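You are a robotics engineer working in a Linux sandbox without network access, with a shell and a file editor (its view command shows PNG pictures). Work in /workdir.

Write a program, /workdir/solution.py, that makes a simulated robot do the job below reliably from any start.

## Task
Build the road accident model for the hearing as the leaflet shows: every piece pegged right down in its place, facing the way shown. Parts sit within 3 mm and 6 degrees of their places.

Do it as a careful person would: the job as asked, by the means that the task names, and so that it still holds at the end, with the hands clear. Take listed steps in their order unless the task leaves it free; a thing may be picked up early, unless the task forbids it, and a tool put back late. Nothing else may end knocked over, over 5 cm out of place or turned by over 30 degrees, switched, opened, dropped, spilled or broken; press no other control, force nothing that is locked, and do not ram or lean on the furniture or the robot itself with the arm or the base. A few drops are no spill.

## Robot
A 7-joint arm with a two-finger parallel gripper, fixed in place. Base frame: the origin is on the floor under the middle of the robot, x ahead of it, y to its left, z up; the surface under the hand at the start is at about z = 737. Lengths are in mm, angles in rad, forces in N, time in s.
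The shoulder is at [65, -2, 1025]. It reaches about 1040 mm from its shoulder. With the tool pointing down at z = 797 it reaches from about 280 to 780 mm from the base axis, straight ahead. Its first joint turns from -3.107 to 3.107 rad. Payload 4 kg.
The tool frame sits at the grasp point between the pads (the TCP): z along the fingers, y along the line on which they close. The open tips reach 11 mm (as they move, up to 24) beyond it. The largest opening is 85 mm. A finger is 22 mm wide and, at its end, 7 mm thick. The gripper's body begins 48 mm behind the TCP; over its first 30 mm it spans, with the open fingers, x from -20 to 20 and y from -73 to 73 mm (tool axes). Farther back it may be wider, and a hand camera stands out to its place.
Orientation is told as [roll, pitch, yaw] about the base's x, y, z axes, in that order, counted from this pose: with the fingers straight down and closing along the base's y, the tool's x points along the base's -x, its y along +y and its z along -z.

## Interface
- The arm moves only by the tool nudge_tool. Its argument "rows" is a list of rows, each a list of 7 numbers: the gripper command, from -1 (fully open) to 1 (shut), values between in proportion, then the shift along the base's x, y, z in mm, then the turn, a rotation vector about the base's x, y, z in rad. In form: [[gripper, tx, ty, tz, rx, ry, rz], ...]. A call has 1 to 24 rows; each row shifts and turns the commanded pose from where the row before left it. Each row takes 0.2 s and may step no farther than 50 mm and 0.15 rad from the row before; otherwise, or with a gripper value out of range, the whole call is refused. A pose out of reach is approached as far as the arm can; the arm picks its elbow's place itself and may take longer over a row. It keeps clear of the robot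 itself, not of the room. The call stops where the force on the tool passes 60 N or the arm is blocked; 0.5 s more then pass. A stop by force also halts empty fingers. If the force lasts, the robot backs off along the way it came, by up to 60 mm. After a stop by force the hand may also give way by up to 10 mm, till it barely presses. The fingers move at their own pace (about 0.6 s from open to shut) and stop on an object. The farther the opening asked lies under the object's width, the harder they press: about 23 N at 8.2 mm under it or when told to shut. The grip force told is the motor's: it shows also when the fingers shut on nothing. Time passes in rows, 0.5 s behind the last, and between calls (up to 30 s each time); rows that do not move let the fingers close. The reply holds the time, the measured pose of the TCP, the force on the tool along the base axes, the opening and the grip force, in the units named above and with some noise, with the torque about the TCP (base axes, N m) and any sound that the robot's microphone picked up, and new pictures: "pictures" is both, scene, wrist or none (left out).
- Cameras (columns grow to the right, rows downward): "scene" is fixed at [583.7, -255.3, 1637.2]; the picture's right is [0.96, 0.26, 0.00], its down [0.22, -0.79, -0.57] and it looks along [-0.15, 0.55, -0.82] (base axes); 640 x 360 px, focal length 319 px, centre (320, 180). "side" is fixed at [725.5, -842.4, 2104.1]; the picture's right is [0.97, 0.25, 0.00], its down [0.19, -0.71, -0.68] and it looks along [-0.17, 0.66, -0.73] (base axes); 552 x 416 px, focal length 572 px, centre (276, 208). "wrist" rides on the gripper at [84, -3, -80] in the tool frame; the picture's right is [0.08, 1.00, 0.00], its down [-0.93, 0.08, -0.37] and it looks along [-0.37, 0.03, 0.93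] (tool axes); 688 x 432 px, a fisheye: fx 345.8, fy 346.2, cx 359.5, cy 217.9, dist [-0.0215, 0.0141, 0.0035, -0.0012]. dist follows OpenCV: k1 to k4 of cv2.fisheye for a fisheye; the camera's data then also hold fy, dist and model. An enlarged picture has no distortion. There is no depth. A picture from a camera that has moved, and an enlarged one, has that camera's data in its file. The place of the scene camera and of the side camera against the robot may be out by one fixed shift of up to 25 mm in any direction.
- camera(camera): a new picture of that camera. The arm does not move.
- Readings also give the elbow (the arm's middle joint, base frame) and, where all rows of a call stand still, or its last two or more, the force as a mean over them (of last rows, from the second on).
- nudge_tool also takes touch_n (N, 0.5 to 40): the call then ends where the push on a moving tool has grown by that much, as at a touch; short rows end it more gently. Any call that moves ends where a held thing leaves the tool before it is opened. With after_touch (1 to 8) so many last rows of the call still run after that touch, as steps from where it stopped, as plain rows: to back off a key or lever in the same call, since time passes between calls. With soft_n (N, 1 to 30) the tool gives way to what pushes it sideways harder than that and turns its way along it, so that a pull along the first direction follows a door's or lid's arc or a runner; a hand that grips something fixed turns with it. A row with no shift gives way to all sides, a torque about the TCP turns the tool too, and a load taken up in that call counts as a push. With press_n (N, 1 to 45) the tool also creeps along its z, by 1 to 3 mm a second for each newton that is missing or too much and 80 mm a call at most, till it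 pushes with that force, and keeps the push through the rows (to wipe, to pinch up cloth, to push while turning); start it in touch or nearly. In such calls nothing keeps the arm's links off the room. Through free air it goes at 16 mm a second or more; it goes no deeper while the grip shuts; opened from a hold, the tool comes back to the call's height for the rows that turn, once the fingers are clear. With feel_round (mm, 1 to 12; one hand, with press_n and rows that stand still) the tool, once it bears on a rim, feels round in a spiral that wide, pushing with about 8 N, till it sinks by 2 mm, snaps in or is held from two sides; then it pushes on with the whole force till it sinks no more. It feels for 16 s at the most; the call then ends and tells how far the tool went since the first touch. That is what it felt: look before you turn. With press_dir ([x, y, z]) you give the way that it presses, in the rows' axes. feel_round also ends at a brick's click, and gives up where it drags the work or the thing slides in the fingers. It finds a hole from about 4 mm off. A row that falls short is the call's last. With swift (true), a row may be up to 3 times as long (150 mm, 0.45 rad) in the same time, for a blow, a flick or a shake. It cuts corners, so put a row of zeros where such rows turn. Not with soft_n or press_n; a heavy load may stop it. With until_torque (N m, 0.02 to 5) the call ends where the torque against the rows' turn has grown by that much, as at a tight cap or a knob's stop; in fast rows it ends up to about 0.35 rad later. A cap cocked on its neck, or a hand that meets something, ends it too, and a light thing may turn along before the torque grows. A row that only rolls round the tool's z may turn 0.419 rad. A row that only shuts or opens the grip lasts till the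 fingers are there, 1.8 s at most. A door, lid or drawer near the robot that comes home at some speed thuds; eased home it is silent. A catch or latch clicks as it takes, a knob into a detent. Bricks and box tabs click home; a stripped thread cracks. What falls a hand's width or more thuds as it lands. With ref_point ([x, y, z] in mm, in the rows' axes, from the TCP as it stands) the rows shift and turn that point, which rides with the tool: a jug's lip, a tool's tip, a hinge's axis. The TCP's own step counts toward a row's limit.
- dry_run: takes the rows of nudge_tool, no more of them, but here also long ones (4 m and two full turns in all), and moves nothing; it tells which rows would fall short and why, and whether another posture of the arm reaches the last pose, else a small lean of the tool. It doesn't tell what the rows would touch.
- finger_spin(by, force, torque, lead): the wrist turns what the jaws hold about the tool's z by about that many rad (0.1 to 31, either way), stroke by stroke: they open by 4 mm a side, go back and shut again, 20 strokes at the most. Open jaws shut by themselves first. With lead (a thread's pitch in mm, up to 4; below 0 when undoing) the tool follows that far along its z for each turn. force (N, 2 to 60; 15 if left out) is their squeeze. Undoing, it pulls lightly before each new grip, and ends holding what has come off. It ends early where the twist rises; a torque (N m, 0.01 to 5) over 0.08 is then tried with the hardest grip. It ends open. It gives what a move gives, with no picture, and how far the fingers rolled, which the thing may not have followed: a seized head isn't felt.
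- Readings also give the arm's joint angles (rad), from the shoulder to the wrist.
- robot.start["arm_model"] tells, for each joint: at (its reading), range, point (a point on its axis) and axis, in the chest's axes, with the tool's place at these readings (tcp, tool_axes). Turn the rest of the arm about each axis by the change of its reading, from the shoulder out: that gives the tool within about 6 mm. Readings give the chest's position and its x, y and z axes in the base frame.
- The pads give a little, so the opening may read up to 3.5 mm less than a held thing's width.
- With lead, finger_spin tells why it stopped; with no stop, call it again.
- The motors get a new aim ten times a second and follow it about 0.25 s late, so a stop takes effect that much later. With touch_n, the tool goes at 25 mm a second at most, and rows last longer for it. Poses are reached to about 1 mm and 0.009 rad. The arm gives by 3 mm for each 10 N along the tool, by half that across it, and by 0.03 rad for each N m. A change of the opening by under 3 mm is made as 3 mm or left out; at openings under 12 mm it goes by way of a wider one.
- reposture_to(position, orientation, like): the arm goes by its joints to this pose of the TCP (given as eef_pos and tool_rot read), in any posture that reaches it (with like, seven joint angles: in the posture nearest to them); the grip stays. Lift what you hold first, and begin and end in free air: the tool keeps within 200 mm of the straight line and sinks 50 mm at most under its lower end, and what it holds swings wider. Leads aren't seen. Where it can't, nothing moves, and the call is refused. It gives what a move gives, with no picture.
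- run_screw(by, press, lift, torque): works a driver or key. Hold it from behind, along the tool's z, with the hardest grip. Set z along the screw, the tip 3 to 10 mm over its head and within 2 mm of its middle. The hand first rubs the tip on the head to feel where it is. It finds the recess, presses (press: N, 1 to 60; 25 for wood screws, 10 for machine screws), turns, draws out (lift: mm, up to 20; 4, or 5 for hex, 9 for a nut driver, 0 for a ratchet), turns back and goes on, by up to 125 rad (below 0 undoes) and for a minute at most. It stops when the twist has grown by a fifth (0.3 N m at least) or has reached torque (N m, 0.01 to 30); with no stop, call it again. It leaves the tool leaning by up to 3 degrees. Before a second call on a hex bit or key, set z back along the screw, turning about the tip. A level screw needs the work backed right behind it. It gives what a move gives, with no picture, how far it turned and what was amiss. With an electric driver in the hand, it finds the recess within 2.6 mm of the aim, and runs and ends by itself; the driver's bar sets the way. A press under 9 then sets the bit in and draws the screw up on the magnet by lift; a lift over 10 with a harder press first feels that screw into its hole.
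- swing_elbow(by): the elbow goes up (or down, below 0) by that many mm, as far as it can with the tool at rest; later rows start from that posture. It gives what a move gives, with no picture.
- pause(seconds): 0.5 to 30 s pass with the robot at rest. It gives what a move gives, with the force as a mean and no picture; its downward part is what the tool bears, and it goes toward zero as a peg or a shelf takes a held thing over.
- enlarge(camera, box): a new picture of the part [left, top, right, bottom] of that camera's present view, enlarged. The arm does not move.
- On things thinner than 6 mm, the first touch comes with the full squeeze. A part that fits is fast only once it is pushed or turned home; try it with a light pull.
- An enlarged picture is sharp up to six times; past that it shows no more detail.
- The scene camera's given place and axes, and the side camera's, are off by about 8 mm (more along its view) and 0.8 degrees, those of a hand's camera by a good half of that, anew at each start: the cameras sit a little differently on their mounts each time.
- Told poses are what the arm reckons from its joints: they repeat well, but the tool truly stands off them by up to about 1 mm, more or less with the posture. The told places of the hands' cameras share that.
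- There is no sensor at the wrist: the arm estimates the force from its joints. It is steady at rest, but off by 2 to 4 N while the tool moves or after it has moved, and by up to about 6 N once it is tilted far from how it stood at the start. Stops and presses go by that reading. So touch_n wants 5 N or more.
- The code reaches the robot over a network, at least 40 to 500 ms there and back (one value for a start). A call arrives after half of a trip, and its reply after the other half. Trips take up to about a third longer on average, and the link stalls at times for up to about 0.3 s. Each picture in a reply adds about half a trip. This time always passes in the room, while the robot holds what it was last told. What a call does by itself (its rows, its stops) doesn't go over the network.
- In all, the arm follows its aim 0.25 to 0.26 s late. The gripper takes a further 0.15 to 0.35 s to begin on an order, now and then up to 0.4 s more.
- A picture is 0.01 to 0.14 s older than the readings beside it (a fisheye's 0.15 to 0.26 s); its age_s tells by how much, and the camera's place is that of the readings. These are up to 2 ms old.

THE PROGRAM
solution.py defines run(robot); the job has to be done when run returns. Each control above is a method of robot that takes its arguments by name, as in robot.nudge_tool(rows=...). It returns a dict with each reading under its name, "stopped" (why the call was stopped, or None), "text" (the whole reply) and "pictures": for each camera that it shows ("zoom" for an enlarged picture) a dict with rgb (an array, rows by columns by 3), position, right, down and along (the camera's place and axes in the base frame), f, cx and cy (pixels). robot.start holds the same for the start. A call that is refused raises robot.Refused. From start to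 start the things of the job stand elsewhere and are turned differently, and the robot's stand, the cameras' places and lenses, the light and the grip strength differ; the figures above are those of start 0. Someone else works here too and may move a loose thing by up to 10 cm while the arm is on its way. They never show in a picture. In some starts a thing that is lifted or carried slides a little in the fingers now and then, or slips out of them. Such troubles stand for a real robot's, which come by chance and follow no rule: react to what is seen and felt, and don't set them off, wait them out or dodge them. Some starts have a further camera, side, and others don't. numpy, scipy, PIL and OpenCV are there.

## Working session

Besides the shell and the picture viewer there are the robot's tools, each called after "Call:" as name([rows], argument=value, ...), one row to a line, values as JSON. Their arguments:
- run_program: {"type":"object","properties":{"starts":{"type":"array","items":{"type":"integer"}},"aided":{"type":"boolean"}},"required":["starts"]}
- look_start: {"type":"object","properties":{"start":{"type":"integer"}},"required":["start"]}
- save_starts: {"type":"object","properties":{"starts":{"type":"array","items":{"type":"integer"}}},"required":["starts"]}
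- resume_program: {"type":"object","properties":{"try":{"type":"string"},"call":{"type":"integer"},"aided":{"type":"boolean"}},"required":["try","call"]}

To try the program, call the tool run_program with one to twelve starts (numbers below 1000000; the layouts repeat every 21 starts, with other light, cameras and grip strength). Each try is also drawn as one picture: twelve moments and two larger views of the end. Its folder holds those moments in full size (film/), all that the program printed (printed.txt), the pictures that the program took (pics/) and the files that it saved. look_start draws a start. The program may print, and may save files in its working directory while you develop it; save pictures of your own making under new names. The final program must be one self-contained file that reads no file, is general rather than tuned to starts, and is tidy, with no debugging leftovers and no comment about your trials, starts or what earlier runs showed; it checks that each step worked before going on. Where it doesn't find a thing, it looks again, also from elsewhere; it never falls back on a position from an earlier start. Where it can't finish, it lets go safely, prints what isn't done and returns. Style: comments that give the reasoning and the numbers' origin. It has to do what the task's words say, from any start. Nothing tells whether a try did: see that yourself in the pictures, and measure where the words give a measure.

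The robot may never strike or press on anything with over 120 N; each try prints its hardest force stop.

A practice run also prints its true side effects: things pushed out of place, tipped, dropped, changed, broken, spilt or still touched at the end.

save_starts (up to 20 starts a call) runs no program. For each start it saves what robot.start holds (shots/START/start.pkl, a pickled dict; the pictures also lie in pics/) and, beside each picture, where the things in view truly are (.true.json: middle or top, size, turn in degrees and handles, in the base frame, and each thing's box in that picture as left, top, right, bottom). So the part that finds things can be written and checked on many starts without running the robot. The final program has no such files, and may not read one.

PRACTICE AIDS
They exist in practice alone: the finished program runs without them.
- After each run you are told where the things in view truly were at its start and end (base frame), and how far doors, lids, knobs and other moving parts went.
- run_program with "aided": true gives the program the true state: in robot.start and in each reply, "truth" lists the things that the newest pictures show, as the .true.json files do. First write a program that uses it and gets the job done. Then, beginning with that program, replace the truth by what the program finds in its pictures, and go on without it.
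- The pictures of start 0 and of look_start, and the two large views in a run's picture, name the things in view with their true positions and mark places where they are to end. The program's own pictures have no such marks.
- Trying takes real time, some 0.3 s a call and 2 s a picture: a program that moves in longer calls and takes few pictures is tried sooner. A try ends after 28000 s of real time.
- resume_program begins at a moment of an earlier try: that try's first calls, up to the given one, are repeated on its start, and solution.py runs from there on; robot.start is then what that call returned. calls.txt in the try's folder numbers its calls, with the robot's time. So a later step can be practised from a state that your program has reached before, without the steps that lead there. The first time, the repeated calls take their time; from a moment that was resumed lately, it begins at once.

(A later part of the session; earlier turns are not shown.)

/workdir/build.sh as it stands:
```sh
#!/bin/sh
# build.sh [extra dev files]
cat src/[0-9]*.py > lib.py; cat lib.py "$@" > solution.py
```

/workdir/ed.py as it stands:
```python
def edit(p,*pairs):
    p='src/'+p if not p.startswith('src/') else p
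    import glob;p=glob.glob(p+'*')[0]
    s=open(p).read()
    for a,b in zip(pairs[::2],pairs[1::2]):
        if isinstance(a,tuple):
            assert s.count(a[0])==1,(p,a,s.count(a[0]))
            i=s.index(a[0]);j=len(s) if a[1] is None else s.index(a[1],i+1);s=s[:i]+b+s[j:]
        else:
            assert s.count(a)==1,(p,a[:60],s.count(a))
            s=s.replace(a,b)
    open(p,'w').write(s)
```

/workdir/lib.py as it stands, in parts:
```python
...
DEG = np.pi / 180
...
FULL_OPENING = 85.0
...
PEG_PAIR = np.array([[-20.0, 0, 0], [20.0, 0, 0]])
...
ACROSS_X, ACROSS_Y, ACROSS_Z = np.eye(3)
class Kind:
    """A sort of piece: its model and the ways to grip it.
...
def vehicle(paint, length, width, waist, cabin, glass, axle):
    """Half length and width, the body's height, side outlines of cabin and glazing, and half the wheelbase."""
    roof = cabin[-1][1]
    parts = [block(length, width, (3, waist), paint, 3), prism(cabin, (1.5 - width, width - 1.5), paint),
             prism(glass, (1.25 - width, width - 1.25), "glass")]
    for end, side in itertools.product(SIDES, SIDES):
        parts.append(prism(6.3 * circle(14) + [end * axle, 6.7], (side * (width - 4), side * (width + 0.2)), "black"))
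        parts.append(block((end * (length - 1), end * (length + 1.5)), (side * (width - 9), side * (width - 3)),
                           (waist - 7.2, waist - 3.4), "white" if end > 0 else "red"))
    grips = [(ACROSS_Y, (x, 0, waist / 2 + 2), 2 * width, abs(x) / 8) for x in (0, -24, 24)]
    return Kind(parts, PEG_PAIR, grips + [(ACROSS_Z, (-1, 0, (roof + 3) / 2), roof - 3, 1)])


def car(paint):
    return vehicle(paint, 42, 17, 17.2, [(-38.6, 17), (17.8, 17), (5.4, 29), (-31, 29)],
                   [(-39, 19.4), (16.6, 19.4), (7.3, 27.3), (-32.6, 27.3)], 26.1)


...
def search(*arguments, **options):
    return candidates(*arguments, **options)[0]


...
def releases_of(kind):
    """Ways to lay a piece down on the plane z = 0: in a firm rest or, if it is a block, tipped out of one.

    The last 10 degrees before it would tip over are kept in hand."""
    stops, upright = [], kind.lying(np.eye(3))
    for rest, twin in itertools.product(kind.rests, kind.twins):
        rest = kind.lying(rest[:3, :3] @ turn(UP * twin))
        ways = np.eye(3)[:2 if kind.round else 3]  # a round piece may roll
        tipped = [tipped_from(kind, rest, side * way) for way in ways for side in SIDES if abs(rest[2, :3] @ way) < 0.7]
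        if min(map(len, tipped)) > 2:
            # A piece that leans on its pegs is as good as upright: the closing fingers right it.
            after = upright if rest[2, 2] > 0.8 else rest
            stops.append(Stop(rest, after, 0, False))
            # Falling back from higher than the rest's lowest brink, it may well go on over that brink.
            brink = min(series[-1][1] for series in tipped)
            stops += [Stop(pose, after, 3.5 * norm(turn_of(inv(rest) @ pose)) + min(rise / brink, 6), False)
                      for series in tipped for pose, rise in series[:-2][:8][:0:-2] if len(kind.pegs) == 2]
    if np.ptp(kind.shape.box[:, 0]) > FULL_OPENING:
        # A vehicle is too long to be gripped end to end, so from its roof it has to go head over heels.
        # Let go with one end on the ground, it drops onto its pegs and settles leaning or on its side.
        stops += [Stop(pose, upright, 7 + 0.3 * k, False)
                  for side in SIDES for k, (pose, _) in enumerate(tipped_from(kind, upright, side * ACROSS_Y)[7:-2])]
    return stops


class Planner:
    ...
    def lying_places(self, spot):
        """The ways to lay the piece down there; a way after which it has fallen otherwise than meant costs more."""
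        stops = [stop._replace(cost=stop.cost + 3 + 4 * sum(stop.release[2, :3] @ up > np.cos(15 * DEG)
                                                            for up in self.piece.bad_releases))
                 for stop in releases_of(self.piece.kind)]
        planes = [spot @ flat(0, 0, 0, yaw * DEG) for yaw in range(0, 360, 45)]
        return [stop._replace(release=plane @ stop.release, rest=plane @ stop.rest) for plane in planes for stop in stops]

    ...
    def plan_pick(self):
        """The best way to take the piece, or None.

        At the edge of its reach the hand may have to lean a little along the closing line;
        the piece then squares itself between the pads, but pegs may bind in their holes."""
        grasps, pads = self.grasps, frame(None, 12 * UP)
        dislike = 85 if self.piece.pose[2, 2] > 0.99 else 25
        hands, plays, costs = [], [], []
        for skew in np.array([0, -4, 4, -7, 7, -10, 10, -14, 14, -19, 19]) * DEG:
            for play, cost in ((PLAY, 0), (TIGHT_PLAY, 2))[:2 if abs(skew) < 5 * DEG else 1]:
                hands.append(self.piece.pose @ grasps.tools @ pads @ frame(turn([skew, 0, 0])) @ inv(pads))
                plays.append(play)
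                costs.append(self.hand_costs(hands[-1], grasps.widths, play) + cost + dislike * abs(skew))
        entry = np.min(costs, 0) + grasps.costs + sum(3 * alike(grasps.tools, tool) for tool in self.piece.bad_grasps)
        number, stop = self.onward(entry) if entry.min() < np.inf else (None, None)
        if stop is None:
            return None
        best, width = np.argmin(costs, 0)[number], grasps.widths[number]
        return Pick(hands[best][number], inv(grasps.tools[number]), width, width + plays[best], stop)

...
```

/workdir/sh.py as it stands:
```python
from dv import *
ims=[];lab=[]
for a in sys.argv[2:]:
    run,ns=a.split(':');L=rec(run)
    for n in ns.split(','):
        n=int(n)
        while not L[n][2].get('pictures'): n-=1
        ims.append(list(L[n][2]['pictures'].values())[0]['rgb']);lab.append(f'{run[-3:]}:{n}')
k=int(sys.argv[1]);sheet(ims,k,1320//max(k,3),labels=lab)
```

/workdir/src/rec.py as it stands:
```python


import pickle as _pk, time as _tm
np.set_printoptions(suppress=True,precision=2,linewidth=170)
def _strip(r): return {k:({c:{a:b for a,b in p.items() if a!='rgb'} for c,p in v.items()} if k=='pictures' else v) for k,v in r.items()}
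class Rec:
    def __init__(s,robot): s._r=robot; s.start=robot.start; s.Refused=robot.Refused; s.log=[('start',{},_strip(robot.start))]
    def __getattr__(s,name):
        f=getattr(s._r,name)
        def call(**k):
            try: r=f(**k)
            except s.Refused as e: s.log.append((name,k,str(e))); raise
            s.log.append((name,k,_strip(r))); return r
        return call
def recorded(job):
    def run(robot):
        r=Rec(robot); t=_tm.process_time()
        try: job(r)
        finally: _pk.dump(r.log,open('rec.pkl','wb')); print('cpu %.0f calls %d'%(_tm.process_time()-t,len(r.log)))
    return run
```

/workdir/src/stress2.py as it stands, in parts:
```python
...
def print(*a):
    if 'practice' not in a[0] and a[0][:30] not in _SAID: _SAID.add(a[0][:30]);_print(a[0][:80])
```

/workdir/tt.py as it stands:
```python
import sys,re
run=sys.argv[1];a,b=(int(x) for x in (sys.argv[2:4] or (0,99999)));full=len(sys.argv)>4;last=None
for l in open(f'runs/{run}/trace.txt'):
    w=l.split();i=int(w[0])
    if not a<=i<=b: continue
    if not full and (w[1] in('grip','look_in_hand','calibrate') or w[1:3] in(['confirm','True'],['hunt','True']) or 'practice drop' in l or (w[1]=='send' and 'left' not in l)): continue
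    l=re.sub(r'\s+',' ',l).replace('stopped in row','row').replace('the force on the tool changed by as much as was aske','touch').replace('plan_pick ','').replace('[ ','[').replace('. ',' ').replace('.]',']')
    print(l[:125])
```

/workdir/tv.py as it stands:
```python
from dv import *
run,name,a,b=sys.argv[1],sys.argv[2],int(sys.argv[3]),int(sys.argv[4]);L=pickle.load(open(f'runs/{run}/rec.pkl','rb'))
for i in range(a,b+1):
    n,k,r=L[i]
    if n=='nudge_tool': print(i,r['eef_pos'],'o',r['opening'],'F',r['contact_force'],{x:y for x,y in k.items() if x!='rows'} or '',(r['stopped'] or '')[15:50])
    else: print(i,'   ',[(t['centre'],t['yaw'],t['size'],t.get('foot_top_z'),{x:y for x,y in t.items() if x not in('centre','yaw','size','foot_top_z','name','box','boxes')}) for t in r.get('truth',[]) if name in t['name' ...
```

Call:
run_program(starts=[110,111,112], aided=true)

```text
start 110: the program ran to its end; ended at 699 s after 274 calls; force stops 0; side effects: none; picture: runs/020_start110/film.png
truly, at the start (base frame, mm): junction board middle [471.0, 406.0, 745.0], turned -49.0 degrees; blue model car middle [131.0, 523.0, 763.0], turned 132.0 degrees; model van middle [190.0, 577.0, 770.0], turned 132.0 degrees; model hedge middle [249.0, 631.0, 767.0], turned 132.0 degrees; model shop middle [305.0, 683.0, 775.0], turned -48.0 degrees; model traffic light middle [113.0, 631.0, 786.0], turned -110.0 degrees; model street lamp middle [165.0, 679.0, 801.0], turned -48.0 degrees; model tree middle [231.0, 739.0, 790.0], turned -9.0 degrees; yellow model car middle [704.0, 107.0, 763.0], turned 127.0 degrees; red model car middle [640.0, 59.0, 763.0], turned 126.0 degrees; model bus shelter middle [767.0, 156.0, 772.0], turned 127.0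 degrees; model house middle [831.0, 204.0, 782.0], turned 127.0 degrees; model traffic light middle [743.0, 22.0, 786.0], turned 33.0 degrees; model tree middle [807.0, 70.0, 790.0], turned -170.0 degrees
truly, at the end (base frame, mm): junction board middle [471.0, 406.0, 745.0], turned -49.0 degrees; blue model car middle [514.0, 412.0, 763.0], turned -121.0 degrees; model van middle [397.0, 514.0, 770.0], turned 131.0 degrees; model hedge middle [249.0, 631.0, 767.0], turned 133.0 degrees; model shop middle [305.0, 683.0, 775.0], turned -47.0 degrees; model traffic light middle [113.0, 631.0, 786.0], turned -110.0 degrees; model street lamp middle [165.0, 679.0, 801.0], turned -47.0 degrees; model tree middle [231.0, 739.0, 790.0], turned -9.0 degrees; yellow model car middle [569.0, 312.0, 763.0], turned 131.0 degrees; red model car middle [428.0, 388.0, 763.0], turned -39.0 degrees; model bus shelter middle [768.0, 156.0, 772.0], turned 127.0 degrees; model house middle [831.0, 204.0, 782.0], turned 127.0 degrees; model traffic light middle [744.0, 22.0, 786.0], turned 33.0 degrees; model tree middle [807.0, 71.0, 790.0], turned -170.0 degrees; peg board middle [199.0, 626.0, 745.0], turned -47.0 degrees; leaflet middle [735.0, 572.0, 868.0], turned -50.0 degrees
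The model is built.
cpu 232 calls 275

start 111: the program ran to its end; ended at 904 s after 301 calls; force stops 0; side effects: none; picture: runs/020_start111/film.png
truly, at the start (base frame, mm): junction board middle [509.0, 292.0, 745.0], turned -50.0 degrees; blue model car middle [774.0, 163.0, 763.0], turned -36.0 degrees; model van middle [728.0, 98.0, 770.0], turned -37.0 degrees; model hedge middle [681.0, 33.0, 767.0], turned -36.0 degrees; model shop middle [636.0, -29.0, 775.0], turned 145.0 degrees; model traffic light middle [814.0, 60.0, 786.0], turned 151.0 degrees; model street lamp middle [772.0, 3.0, 801.0], turned 144.0 degrees; model tree middle [720.0, -70.0, 790.0], turned 10.0 degrees; yellow model car middle [437.0, 593.0, 763.0], turned -69.0 degrees; red model car middle [362.0, 565.0, 763.0], turned -70.0 degrees; model bus shelter middle [287.0, 538.0, 772.0], turned -70.0 degrees; model house middle [212.0, 510.0, 782.0], turned -70.0 degrees; model traffic light middle [349.0, 658.0, 786.0], turned -64.0 degrees; model tree middle [274.0, 631.0, 790.0], turned -115.0 degrees; peg board middle [314.0, 580.0, 745.0], turned 110.0 degrees
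truly, at the end (base frame, mm): junction board middle [509.0, 292.0, 745.0], turned -50.0 degrees; blue model car middle [552.0, 297.0, 763.0], turned -122.0 degrees; model van middle [438.0, 402.0, 770.0], turned 130.0 degrees; model hedge middle [681.0, 33.0, 767.0], turned -36.0 degrees; model shop middle [636.0, -29.0, 775.0], turned 145.0 degrees; model traffic light middle [814.0, 60.0, 786.0], turned 151.0 degrees; model street lamp middle [772.0, 3.0, 801.0], turned 144.0 degrees; model tree middle [720.0, -70.0, 790.0], turned 10.0 degrees; yellow model car middle [605.0, 196.0, 763.0], turned 130.0 degrees; red model car middle [465.0, 275.0, 763.0], turned -40.0 degrees; model bus shelter middle [287.0, 538.0, 772.0], turned -70.0 degrees; model house middle [212.0, 510.0, 782.0], turned -70.0 degrees; model traffic light middle [349.0, 658.0, 786.0], turned -64.0 degrees; model tree middle [274.0, 631.0, 790.0], turned -115.0 degrees; peg board middle [314.0, 580.0, 745.0], turned 110.0 degrees; leaflet middle [817.0, 446.0, 869.0], turned -46.0 degrees
The model is built.
cpu 269 calls 302

start 112: the program ran to its end; ended at 2122 s after 717 calls; force stops 0; side effects: none; picture: runs/020_start112/film.png
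truly, at the start (base frame, mm): junction board middle [520.0, 372.0, 748.0], turned -46.0 degrees; blue model car middle [605.0, 36.0, 766.0], turned -45.0 degrees; model van middle [257.0, 536.0, 773.0], turned 147.0 degrees; model hedge middle [300.0, 603.0, 770.0], turned 147.0 degrees; model shop middle [342.0, 667.0, 778.0], turned -33.0 degrees; model traffic light middle [169.0, 569.0, 789.0], turned -59.0 degrees; model street lamp middle [207.0, 628.0, 804.0], turned -33.0 degrees; model tree middle [256.0, 703.0, 793.0], turned 129.0 degrees; yellow model car middle [213.0, 468.0, 766.0], turned -34.0 degrees; red model car middle [662.0, 92.0, 766.0], turned 134.0 degrees; model bus shelter middle [720.0, 148.0, 775.0], turned 135.0 degrees; model house middle [777.0, 204.0, 785.0], turned 134.0 degrees; model traffic light middle [712.0, 12.0, 789.0], turned 178.0 degrees; model tree middle [770.0, 68.0, 793.0], turned 149.0 degrees
truly, at the end (base frame, mm): junction board middle [520.0, 372.0, 748.0], turned -46.0 degrees; blue model car middle [562.0, 379.0, 766.0], turned -118.0 degrees; model van middle [219.0, 512.0, 776.0], turned 48.0 degrees; model hedge middle [300.0, 603.0, 770.0], turned 147.0 degrees; model shop middle [342.0, 667.0, 778.0], turned -33.0 degrees; model traffic light middle [169.0, 569.0, 789.0], turned -59.0 degrees; model street lamp middle [207.0, 629.0, 804.0], turned -33.0 degrees; model tree middle [256.0, 703.0, 793.0], turned 129.0 degrees; yellow model car middle [622.0, 282.0, 766.0], turned 133.0 degrees; red model car middle [478.0, 352.0, 766.0], turned -36.0 degrees; model bus shelter middle [719.0, 148.0, 775.0], turned 135.0 degrees; model house middle [777.0, 204.0, 785.0], turned 134.0 degrees; model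 traffic light middle [713.0, 12.0, 789.0], turned 178.0 degrees; model tree middle [770.0, 68.0, 793.0], turned 149.0 degrees; peg board middle [253.0, 586.0, 748.0], turned -33.0 degrees; leaflet middle [633.0, 647.0, 872.0], turned -41.0 degrees
van: it is not between the pads
van: stopped in row 2: the held thing left the tool; the commanded pose is now t
Not in place: van.
cpu 762 calls 718
```

```bash
cd /workdir && cat > tc.py <<'EOF'
import sys,re,glob
# compact story of the dropped pieces
for d in sorted(glob.glob(f'runs/{sys.argv[1]}*/trace.txt')):
    out=d[5:-10];on=False;prev=''
    for l in open(d):
        l=re.sub(r'\s+',' ',l).replace('[ ','[').replace(' ]',']');w=l.split()
        v=lambda s:'('+','.join(f'{float(x)*10:.0f}'.replace('-0','0') for x in s.split())+')'
        if w[1]=='plan_pick':
            nm=re.search(r'== (.*?) (w\d|None)',l)[1]
            if nm!=prev: on=False
            prev=nm;m=re.search(r'(w\d+)\S* lean (\S+) skew (\d+) to \[.*?\] ?(\[(.*)\])?',l)
            if on: out+=' None' if not m else f" {m[1]}:{m[2]}"+(f'k{m[3]}' if m[3]!='0' else '')+('L'+v(m[5]) if m[4] else 'P')
        elif w[1]=='DROP' or (w[1]=='!!' and 'practice' not in l) or w[1] in('examine','press_home'):
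            if not on: out+=f'\n {w[0]} {prev}:';on=True
            if w[1]=='!!': out+=f' !{w[0]}'+('slip' if 'left the' in l else 'empty' if 'pads' in l else 'touch' if 'force' in l else ' '.join(w[3:8]))
            if w[1]=='press_home': out+=' MISS'
            if w[1]=='examine': m=re.search(r'up \[(.*)\]',l);out+=' ='+(v(m[1]) if m else f'lost{w[0]}')
        elif w[1:3]==['hunt','False']: out+=' h'
    print(out)
EOF
python3 tc.py 020
```

```text
020_start110
 42 blue car: =(-9,2,5) w34:14>54P w34:0>0P
 120 red car: =(0,5,8) w34:29>0k4P
 175 yellow car: =(0,-5,8) w34:28>0k4P
 231 van: =(4,0,9) w38:10>12P
020_start111
 42 blue car: =(0,-5,8) w34:28>0k4P
 97 red car: =(-3,-6,8) w34:41>0P
 153 yellow car: =(-2,9,-3) w26:19>50L(-4,6,8) =(0,10,-1) w26:14>54L(2,6,8) =(0,5,8) w34:26>6k7P
 260 van: =(0,5,9) w38:30>0P
020_start112
 43 blue car: =(-4,-2,9) w34:17>12P
 98 red car: =(0,10,-1) w26:20>54L(2,6,8) =(0,5,8) w34:28>0k4P
 176 yellow car: =(0,10,-1) w26:13>54L(2,6,8) =(0,5,8) w34:28>0k4P
 255 van: =(0,5,9) None =(0,5,9) w40:42>57k19L(4,5,8) !294empty =(0,5,9) None =(0,5,9) w40:41>60k19L(4,5,8) !356empty =(0,5,9) None =(0,5,9) w40:42>57k19L(4,5,8) !418empty =(0,5,9) w40:42>57k19L(4,5,8) !467empty =(0,9,4) w40:33>56L(2,5,8) =(0,10,-1) w40:12>55L(-4,5,8) =(0,10,-1) w40:24>49L(5,5,7) =(0,10,-1) w40:30>71k4L(-6,0,8) =lost624 =(0,-9,-5) None =(0,-10,-1) None =(0,-10,-1) w40:9>58k10L(-2,-5,8) !670slip =(0,-10,-1) w40:14>55k4L(4,-5,8) =(0,-10,0)
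```

```bash
cd /workdir && python3 tt.py 020_start112 255 360; python3 tv.py 020_start112 van 272 284 | cut -c1-140; rm -f m.png; python3 sh.py 4 020_start112:267,271,291,712
```

```text
255 DROP van 
274 examine van 0.79 [354 518 748] yaw -119 up [0 0.49 0.87] t235 
274 == van None 
274 plan_shove [53 63 0] lean 40 
286 examine van 0.77 [396 578 748] yaw -117 up [-0 0.49 0.87] t242 
286 == van w40/52 lean 42>57 skew 19 to [-273 -126] [0.36 0.5 0.78] 
294 !! pick it is not between the pads 
323 survey ['[520 371 757] yaw -46 ', '[711 98 756] yaw 135 ', '[254 586 757] yaw 148 '] missing ['van'] 
335 examine van 0.77 [403 574 748] yaw -118 up [0 0.5 0.87] t310 
335 == van None 
335 plan_shove [-63 -53 0] lean 20 
347 examine van 0.74 [349 529 748] yaw -122 up [0 0.49 0.87] t317 
347 == van w40/52 lean 41>60 skew 19 to [-303 -125] [0.36 0.5 0.78] 
356 !! pick it is not between the pads 
272     [([346.0, 522.0, 763.0], -119.0, [98.0, 39.0, 53.0], [730.0, 796.0], {'tilt': 29})]
273 [362.8, 514.4, 911.8] o 85.2 F [-2.2, 0.6, -1.1]  
274     [([346.0, 522.0, 763.0], -119.0, [98.0, 39.0, 53.0], [730.0, 796.0], {'tilt': 29})]
275 [362.7, 514.5, 911.6] o 0.0 F [-2.2, 0.8, -1.2]  
276 [310.0, 458.8, 911.3] o 0.0 F [-2.5, 1.5, -1.2]  
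277 [308.4, 458.8, 768.9] o 0.0 F [-2.9, 1.5, -1.4] {'touch_n': 15} 
278 [362.5, 521.6, 768.8] o 0.0 F [-2.1, 1.3, -2.0] {'touch_n': 8} 
279 [360.5, 519.0, 768.6] o 0.0 F [0.3, 1.6, -2.1]  
280 [359.8, 519.1, 911.7] o 0.0 F [-2.1, 0.4, -1.8]  
281 [413.2, 575.5, 912.0] o 84.8 F [-2.2, 0.9, 0.7]  
282     [([389.0, 582.0, 763.0], -118.0, [98.0, 39.0, 53.0], [730.0, 796.0], {'tilt': 29})]
283 [380.9, 573.4, 911.3] o 84.8 F [-0.3, 0.9, 0.8]  
284     [([389.0, 582.0, 763.0], -118.0, [98.0, 39.0, 53.0], [730.0, 796.0], {'tilt': 29})]
```

View /workdir/m.png

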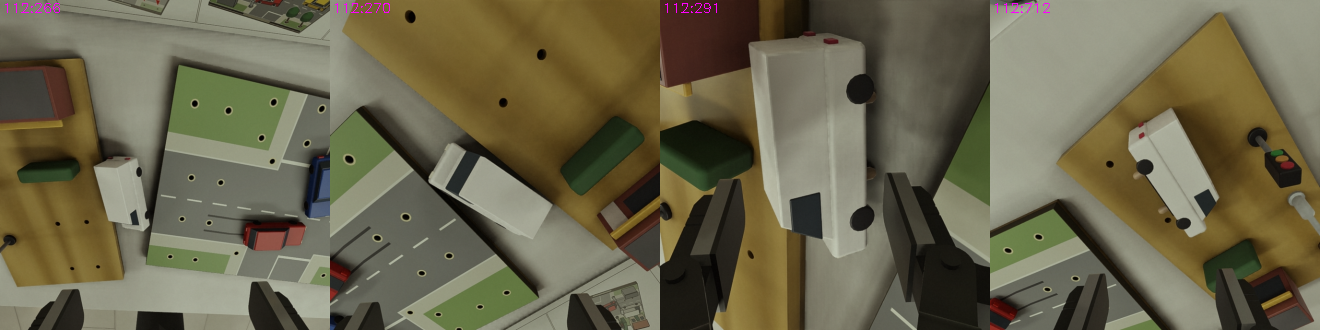

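```bash
cd /workdir && cat > p.py <<'EOF'
from ed import edit
edit('55_',
('    grips = [(ACROSS_Y, (x, 0, waist / 2 + 2)','def car('),
'''    grips = [(ACROSS_Y, (x, 0, waist / 2 + 2), 2 * width, abs(x) / 8) for x in (0, -24, 24)]
    grips += [(ACROSS_Y, (-6, 0, roof - 7), 2 * width - 3, 2), (ACROSS_Z, (-1, 0, (roof + 3) / 2), roof - 3, 1)]
    return Kind(parts, PEG_PAIR, grips)


''')
edit('80_',
'min(rise / brink, 6)','min(rise / brink, 14)',
'''    if np.ptp(kind.shape.box[:, 0]) > FULL_OPENING:
        # A vehicle is too long to be gripped end to end, so from its roof it has to go head over heels.
''','''    if np.ptp(kind.shape.box[:, 0]) > FULL_OPENING and all(abs(stop.rest[2, 0]) < 0.9 for stop in stops):
        # A car can neither be gripped end to end nor stand on end, so from its roof it has to go head over heels.
''',
'7 + 0.3 * k','10 + 0.3 * k',
('        """The ways to lay the piece down there;','        planes = [spot'),
'''        """The ways to lay the piece down there.

        Each time it has fallen otherwise than meant, all tipping costs more, and that way most."""
        failures = self.piece.bad_releases
        stops = [stop._replace(cost=3 + stop.cost * (1 + len(failures) / 2)
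                               + 4 * sum(stop.release[2, :3] @ up > np.cos(15 * DEG) for up in failures))
                 for stop in releases_of(self.piece.kind)]
''',
' + cost + dislike * abs(skew))',' + cost + dislike * abs(skew) + 50 * skew ** 2)')
EOF
python3 p.py && ./build.sh && cat t10.py && (timeout 570 python3 t10.py 'range(60)' > mc.txt; cut -c1-110 mc.txt | grep -E "car|van|FAIL|LOOP")
```

```text
from t6 import *
def scenario(n):
    dice=np.random.default_rng(n);s=n%21;B,W=world(s)
    while True:
        k=dice.integers(13);p=W.pieces[k]
        if p.pose is not None: break
    for q in W.pieces[:k]: q.pose=W.board.pose@q.place
    a,b=p.pose,W.board.pose@p.place;t=np.clip(dice.uniform(-.3,1.3),0,1);r=dice.integers(len(p.kind.rests));rest=p.kind.rests[r]
    gap=lambda P: min(min(q.shape.gap(carry(inv(q.pose)@P,p.shape.marks[::2])).min(),p.shape.gap(carry(inv(P)@q.pose,q.shape.marks[::2])).min()) for q in W.known(p))
    sg=22
    while True:
        xy=(a+(b-a)*t)[:2,3]+dice.normal(0,sg,2);yaw=yaw_of(a)+wrap(yaw_of(b)-yaw_of(a))*t+dice.normal(0,.35 if len(p.kind.pegs)==2 else 3);sg+=.3
        P=settle(W,p,flat(*xy,0,yaw)@rest)
        if gap(P)>0.3: break
    p.pose=P;return B,W,p,dice,f'{n} {p.name} {rest[2,:3].round(1)} {carry(inv(W.board.pose),p.middle).round()} gap {gap(P):.0f}: '
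def g(n):
    B,W,p,dice,d=scenario(n);t0=time.time();return d+solve(W,p,dice)+f' t{time.time()-t0:.0f}'
if __name__=='__main__': par(g,eval(sys.argv[1]))
def show(ns):
    ims=[]
    for n in ns:
        B,W,p,dice,d=scenario(n);print(d+solve(W,p,dice));R=Relief(p.middle,W.level-18,[W.board,*W.peg_boards,*W.known(p)]);O=Relief(p.middle,0,[p])
        im=np.repeat(((R.maps[0]-W.level+30)*2)[...,None],3,2);im[O.maps[0]>0]=(255,0,0);ims.append(im[330:470,330:470][::-1])
    sheet(ims,4,280,labels=ns)
11 red car [-0.  0. -1.] [188. -76.  20.] gap 58: w34:37/sk7>69L12.4+w34:0 t2
14 red car [-0.  -0.5  0.8] [266. -54.  -1.] gap 80: w34:32>0 t1
21 van [0.9 0.  0.3] [-247.    4.   48.] gap 45: w38:53>18 t1
23 blue car [-0.  -0.5  0.8] [170.  -7.  17.] gap 74: w34:35>0 t1
27 blue car [-0.  -0.5  0.8] [257. 102.  17.] gap 20: w31:56>48+w34:0 t1
30 red car [ 0.   1.  -0.1] [-191.   58.   17.] gap 8: w26:19>54L6.1+w34:0 t2
34 blue car [-0.  0. -1.] [59. 84. 19.] gap 96: w34:42>63L12.4+w34:0 t2
35 red car [-0.  -1.  -0.1] [182.  24.  17.] gap 97: w26:19>54L6.1+w34:0 t2
37 yellow car [-0.  -0.5  0.8] [138. -23.  17.] gap 50: w31:33>0 t1
38 van [ 0.  -0.5  0.9] [-317.  -57.   23.] gap 23: w35:32>12 t1
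42 red car [-0.  -0.5  0.8] [-174.  -50.   17.] gap 21: w31:34>0 t1
47 red car [-0.  -0.5  0.8] [  31. -112.   17.] gap 55: w31:34>0 t1
48 red car [-0.  -1.  -0.1] [-131.   11.   18.] gap 60: w26:19>54L6.1+w34:0 t2
49 blue car [-0.  -1.  -0.1] [148. -64.  18.] gap 53: w26:18>54L6.1+w34:0 t2
57 blue car [-0.  -0.5  0.8] [-145.  -16.   17.] gap 30: w31:34>6 t1
```

```bash
cd /workdir && python3 -c "
from ed import edit
edit('55_','2 * width - 3, 2)','2 * width - 3, 3)')" && ./build.sh src/rec.py src/trace.py src/stress2.py && (timeout 570 python3 t10.py 'range(200)' > mc.txt; cut -c1-120 mc.txt | grep -E "van|FAIL|LOOP"; wc -l mc.txt)
```

```text
21 van [0.9 0.  0.3] [-247.    4.   48.] gap 45: w38:53>18 t1
38 van [ 0.  -0.5  0.9] [-317.  -57.   23.] gap 23: w38:27/sk4>6 t1
105 van [ 1.   0.  -0.1] [-104.   47.   50.] gap 54: w38:66>30 t1
113 van [ 0.   1.  -0.1] [-256. -194.   19.] gap 67: w40:18>57L12.0+w38:0 t2
115 traffic light [-1.  0. -0.] [-120.   52.    7.] gap 8: FAIL t3
116 van [-0.  -1.  -0.1] [-90.  11.  19.] gap 12: w40:53>27L1.9+w38:65>30 t2
121 van [ 1.   0.  -0.1] [-252. -119.   50.] gap 39: w38:71>24 t1
126 van [ 0.   1.  -0.1] [-177.   35.   19.] gap 62: w40:41>48L0.0+w35:31>66 t2
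154 van [0.  0.5 0.9] [-146.  -30.   23.] gap 24: w38:23/sk7>0 t1
180 van [0.  0.5 0.9] [-199.   -6.   23.] gap 32: w38:30>0 t1
185 van [-0.  -1.  -0.1] [-211.   -9.   19.] gap 58: w40:18>57L12.0+w38:0 t2
190 van [0.  0.5 0.9] [-308.   16.   23.] gap 23: w38:26/sk4>0 t1
195 van [ 0.   1.  -0.1] [309.  30.  19.] gap 16: w40:4>60L12.0+w38:0 t2
196 van [-1.   0.   0.2] [-201.  -34.   50.] gap 59: w35:25>54 t1
200 mc.txt
```

```bash
cd /workdir && python3 -c "
from ed import edit
edit('80_','min(rise / brink, 14)','min((rise / brink) ** 2 / 5, 25)')" && ./build.sh src/rec.py src/trace.py src/stress2.py && python3 t10.py '[113,185,195,30,11]' | cut -c1-120; cut -d: -f2- mc.txt | grep -o 'L[0-9.]*' | sort | uniq -c | tr '\n' ' '
```

```text
113 van [ 0.   1.  -0.1] [-256. -194.   19.] gap 67: w40:36>54L0.0+w38:1>0L0.0+w38:71>24 t3
185 van [-0.  -1.  -0.1] [-211.   -9.   19.] gap 58: w40:23>66L0.0+w38:1>0L0.0+w38:66>30 t3
195 van [ 0.   1.  -0.1] [309.  30.  19.] gap 16: w40:4>4L0.0+w40:43>49L1.0+w38:36>60 t3
30 red car [ 0.   1.  -0.1] [-191.   58.   17.] gap 8: w26:19>54L6.2+w34:0 t2
11 red car [-0.  0. -1.] [188. -76.  20.] gap 58: w34:37/sk7>69L12.4+w34:0 t2
      1 L      76 L0.0       1 L0.4       1 L0.5       1 L0.9       1 L1.9       3 L12.0       1 L12.1       4 L12.4       1 L2.3       1 L2.8       1 L2.9       9 L6.1 
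```

Call:
run_program(starts=[112,113,114], aided=true)

```text
start 112: the program ran to its end; ended at 1100 s after 383 calls; force stops 0; side effects: none; picture: runs/021_start112/film.png
truly, at the start (base frame, mm): junction board middle [520.0, 372.0, 748.0], turned -46.0 degrees; blue model car middle [605.0, 36.0, 766.0], turned -45.0 degrees; model van middle [257.0, 536.0, 773.0], turned 147.0 degrees; model hedge middle [300.0, 603.0, 770.0], turned 147.0 degrees; model shop middle [342.0, 667.0, 778.0], turned -33.0 degrees; model traffic light middle [169.0, 569.0, 789.0], turned -59.0 degrees; model street lamp middle [207.0, 628.0, 804.0], turned -33.0 degrees; model tree middle [256.0, 703.0, 793.0], turned 129.0 degrees; yellow model car middle [213.0, 468.0, 766.0], turned -34.0 degrees; red model car middle [662.0, 92.0, 766.0], turned 134.0 degrees; model bus shelter middle [720.0, 148.0, 775.0], turned 135.0 degrees; model house middle [777.0, 204.0, 785.0], turned 134.0 degrees; model traffic light middle [712.0, 12.0, 789.0], turned 178.0 degrees; model tree middle [770.0, 68.0, 793.0], turned 149.0 degrees
truly, at the end (base frame, mm): junction board middle [520.0, 372.0, 748.0], turned -46.0 degrees; blue model car middle [563.0, 379.0, 766.0], turned -118.0 degrees; model van middle [442.0, 477.0, 773.0], turned 134.0 degrees; model hedge middle [300.0, 603.0, 770.0], turned 147.0 degrees; model shop middle [342.0, 667.0, 778.0], turned -33.0 degrees; model traffic light middle [168.0, 569.0, 789.0], turned -58.0 degrees; model street lamp middle [207.0, 628.0, 804.0], turned -33.0 degrees; model tree middle [256.0, 703.0, 793.0], turned 129.0 degrees; yellow model car middle [621.0, 282.0, 766.0], turned 134.0 degrees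; red model car middle [478.0, 352.0, 766.0], turned -36.0 degrees; model bus shelter middle [719.0, 148.0, 775.0], turned 135.0 degrees; model house middle [777.0, 204.0, 785.0], turned 134.0 degrees; model traffic light middle [712.0, 12.0, 789.0], turned 178.0 degrees; model tree middle [770.0, 68.0, 793.0], turned 149.0 degrees; leaflet middle [633.0, 647.0, 872.0], turned -41.0 degrees; peg board middle [253.0, 585.0, 748.0], turned -33.0 degrees
van: stopped in row 2: the force on the tool changed by as much as was asked; th
van: stopped in row 3: the force on the tool changed by as much as was asked; th
The model is built.
cpu 431 calls 384

start 113: the program ran to its end; ended at 972 s after 363 calls; force stops 0; side effects: none; picture: runs/021_start113/film.png
truly, at the start (base frame, mm): junction board middle [466.0, 362.0, 754.0], turned -64.0 degrees; blue model car middle [638.0, 75.0, 772.0], turned -48.0 degrees; model van middle [186.0, 559.0, 779.0], turned 114.0 degrees; model hedge middle [259.0, 591.0, 776.0], turned 114.0 degrees; model shop middle [329.0, 621.0, 784.0], turned -66.0 degrees; model traffic light middle [131.0, 635.0, 795.0], turned -172.0 degrees; model street lamp middle [196.0, 664.0, 810.0], turned -66.0 degrees; model tree middle [277.0, 699.0, 799.0], turned 99.0 degrees; yellow model car middle [697.0, 129.0, 772.0], turned -48.0 degrees; red model car middle [112.0, 527.0, 772.0], turned 114.0 degrees; model bus shelter middle [757.0, 182.0, 781.0], turned 132.0 degrees; model house middle [817.0, 235.0, 791.0], turned 132.0 degrees; model traffic light middle [743.0, 47.0, 795.0], turned 120.0 degrees; model tree middle [803.0, 100.0, 799.0], turned 51.0 degrees
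truly, at the end (base frame, mm): junction board middle [466.0, 362.0, 754.0], turned -64.0 degrees; blue model car middle [509.0, 356.0, 772.0], turned -136.0 degrees; model van middle [425.0, 486.0, 779.0], turned 116.0 degrees; model hedge middle [259.0, 591.0, 776.0], turned 114.0 degrees; model shop middle [329.0, 621.0, 784.0], turned -66.0 degrees; model traffic light middle [131.0, 635.0, 795.0], turned -172.0 degrees; model street lamp middle [196.0, 663.0, 810.0], turned -66.0 degrees; model tree middle [277.0, 699.0, 799.0], turned 99.0 degrees; yellow model car middle [536.0, 246.0, 772.0], turned 116.0 degrees; red model car middle [420.0, 357.0, 772.0], turned -55.0 degrees; model bus shelter middle [757.0, 182.0, 781.0], turned 132.0 degrees; model house middle [817.0, 235.0, 791.0], turned 132.0 degrees; model traffic light middle [744.0, 47.0, 795.0], turned 120.0 degrees; model tree middle [803.0, 100.0, 799.0], turned 51.0 degrees; peg board middle [210.0, 602.0, 754.0], turned -66.0 degrees; leaflet middle [713.0, 597.0, 877.0], turned -34.0 degrees
The model is built.
cpu 273 calls 364

start 114: the program ran to its end; ended at 1210 s after 433 calls; force stops 0; side effects: none; picture: runs/021_start114/film.png
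truly, at the start (base frame, mm): junction board middle [521.0, 396.0, 756.0], turned -26.0 degrees; blue model car middle [830.0, 228.0, 774.0], turned -58.0 degrees; model van middle [762.0, 186.0, 781.0], turned -58.0 degrees; model hedge middle [694.0, 144.0, 778.0], turned -58.0 degrees; model shop middle [629.0, 104.0, 786.0], turned 121.0 degrees; model traffic light middle [827.0, 119.0, 797.0], turned -131.0 degrees; model street lamp middle [767.0, 81.0, 812.0], turned 122.0 degrees; model tree middle [691.0, 34.0, 801.0], turned 108.0 degrees; yellow model car middle [286.0, 573.0, 774.0], turned -30.0 degrees; red model car middle [326.0, 642.0, 774.0], turned -30.0 degrees; model bus shelter middle [246.0, 503.0, 783.0], turned -30.0 degrees; model house middle [206.0, 434.0, 793.0], turned 151.0 degrees; model traffic light middle [216.0, 636.0, 797.0], turned 121.0 degrees; model tree middle [176.0, 566.0, 801.0], turned 170.0 degrees; peg board middle [240.0, 553.0, 756.0], turned 150.0 degrees
truly, at the end (base frame, mm): junction board middle [521.0, 396.0, 756.0], turned -26.0 degrees; blue model car middle [559.0, 418.0, 774.0], turned -98.0 degrees; model van middle [412.0, 468.0, 781.0], turned 154.0 degrees; model hedge middle [694.0, 144.0, 778.0], turned -58.0 degrees; model shop middle [629.0, 104.0, 786.0], turned 121.0 degrees; model traffic light middle [827.0, 119.0, 797.0], turned -131.0 degrees; model street lamp middle [767.0, 81.0, 812.0], turned 122.0 degrees; model tree middle [691.0, 34.0, 801.0], turned 108.0 degrees; yellow model car middle [647.0, 347.0, 774.0], turned 154.0 degrees; red model car middle [488.0, 363.0, 774.0], turned -16.0 degrees; model bus shelter middle [246.0, 503.0, 783.0], turned -30.0 degrees; model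 house middle [206.0, 434.0, 793.0], turned 151.0 degrees; model traffic light middle [216.0, 636.0, 797.0], turned 121.0 degrees; model tree middle [177.0, 566.0, 801.0], turned 170.0 degrees; peg board middle [240.0, 553.0, 756.0], turned 150.0 degrees; leaflet middle [698.0, 624.0, 880.0], turned -40.0 degrees
blue car: stopped in row 4: the held thing left the tool; the commanded pose is 
red car: stopped in row 18: the held thing left the tool; the commanded pose is 
yellow car: it sticks fast and lifts its board
The model is built.
cpu 451 calls 434
```

```bash
cd /workdir && python3 tc.py 021
```

```text
021_start112
 43 blue car: =(0,-5,8) w34:28>0k4P
 100 red car: =(0,5,8) w31:32>0P
 154 yellow car: =(0,5,8) w31:32>0P
 209 van: =(0,-5,9) w35:34>18P !235touch =(0,-5,9) w35:30>6P !278touch =(0,-5,9) w35:32>12P !321touch =(0,-5,9) w38:41>30P
021_start113
 43 blue car: =(0,-10,-1) w26:19>54L(2,-6,8) =(0,-5,8) w31:33>0P
 122 red car: =(0,-10,-1) w26:17>54k7L(2,-6,8) =(0,-5,8) w34:28>0k4P
 200 yellow car: =(0,-10,-1) None =(0,-10,-1) None =(0,-10,-1) None =(0,-10,-2) w26:21>55k10L(2,-6,8) =(0,-5,8) w31:33>0P
 320 van: =(0,5,9) w38:29>0P
021_start114
 39 blue car: !39slip =(0,0,-10) w34:50>57k14L(-10,0,3) =lost79 =(0,-10,-1) w26:19>54L(2,-6,8) =(0,-5,8) w31:33>0P =(0,5,8) w31:32>0P
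 181 red car: =(0,-10,-1) w26:19>54L(2,-6,8) =(0,-5,8) w31:32>0P !233slip =(0,-5,8) w34:26>6k7P
 286 yellow car: =(0,5,8) w31:25>0k7P !318it sticks fast and lifts =(0,5,8) w31:33>6P
 391 van: =(0,-5,9) w38:26>6k4P
```

```bash
cd /workdir && python3 tv.py 021_start112 van 232 236 | cut -c1-140; python3 tv.py 021_start112 van 276 278 | cut -c1-140;  python3 tv.py 021_start114 yellow 310 316 | cut -c1-140; python3 tt.py 021_start114 68 92;python3 tt.py 021_start114 128 150 f; python3 tv.py 021_start114 blue 134 143 | cut -c1-140; rm -f m.png; python3 sh.py 4 021_start112:234,277 021_start114:311,135
```

```text
232 [209.3, 537.1, 912.5] o 47.2 F [0.8, 1.9, 0.8]  
233 [210.4, 537.0, 844.0] o 47.2 F [0.7, 2.1, 0.4] {'touch_n': 15} 
234     [([254.0, 538.0, 781.0], 57.0, [98.0, 39.0, 53.0], [748.0, 814.0], {'tilt': 29})]
235 [220.9, 538.9, 837.0] o 47.2 F [0.3, 0.9, 3.4] {'touch_n': 15} 2: the force on the tool changed by
236 [219.9, 538.6, 911.9] o 47.2 F [-0.1, 0.3, 0.6]  
276 [214.4, 547.3, 846.6] o 47.2 F [0.7, 1.3, 1.6] {'touch_n': 15} 
277     [([254.0, 538.0, 781.0], 57.0, [98.0, 39.0, 53.0], [748.0, 814.0], {'tilt': 29})]
278 [224.8, 545.6, 836.8] o 47.2 F [0.6, 1.5, 1.1] {'touch_n': 15} 3: the force on the tool changed by
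310     [([304.0, 584.0, 782.0], -135.0, [84.0, 35.0, 39.0], [756.0, 808.0], {'tilt': 32})]
311 [297.9, 597.2, 808.6] o 43.2 F [1.2, 2.5, 1.2] {'touch_n': 15} 
312 [298.1, 596.9, 808.7] o 33.6 F [1.1, 1.6, 4.3]  
313 [294.1, 601.1, 820.5] o 33.6 F [2.1, -0.7, -1.1]  
314 [290.4, 604.7, 834.8] o 33.6 F [2.3, -1.0, -3.6]  
315 [297.1, 597.7, 809.4] o 33.6 F [1.6, 1.8, 0.3] {'touch_n': 20} 
316 [297.0, 597.8, 809.5] o 43.6 F [1.3, 2.3, 0.7]  
79 examine blue car 0.20 None t116 
91 examine blue car 0.75 [476 295 783] yaw 128 up [0 -0.99 -0.12] t150 
91 == blue car w26/38 lean 19>54 skew 0 to [-24 -83] [0.22 -0.55 0.81] 
131 grip 0.0 F[0.6 2.3 -1 ] 
146 examine blue car 0.87 [489 384 773] yaw 17 up [0 0.53 0.85] t192 
146 hunt True at [495 368 883] 
146 == blue car w31/43 lean 32>0 skew 0 to [24 36] 
148 confirm True 0.90 [489 384 773] yaw 17 up 
134 [498.4, 338.3, 947.1] o 42.8 F [0.5, 2.4, -3.4]  
135 [482.4, 327.0, 993.6] o 85.2 F [0.7, 2.9, -0.5]  
136     [([490.0, 379.0, 782.0], 17.0, [84.0, 35.0, 39.0], [756.0, 808.0], {'tilt': 32})]
137 [535.3, 381.9, 993.7] o 85.2 F [-0.1, 0.3, -0.4]  
138     [([490.0, 379.0, 782.0], 17.0, [84.0, 35.0, 39.0], [756.0, 808.0], {'tilt': 32})]
139 [458.9, 392.1, 993.2] o 85.2 F [2.4, 0.6, -0.6]  
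140     [([490.0, 379.0, 782.0], 17.0, [84.0, 35.0, 39.0], [756.0, 808.0], {'tilt': 32})]
141 [478.2, 394.2, 916.9] o 85.2 F [0.5, 2.2, 1.1]  
142     [([490.0, 379.0, 782.0], 17.0, [84.0, 35.0, 39.0], [756.0, 808.0], {'tilt': 32})]
143 [509.0, 379.6, 917.6] o 85.2 F [1.9, 1.0, -1.2]  
```

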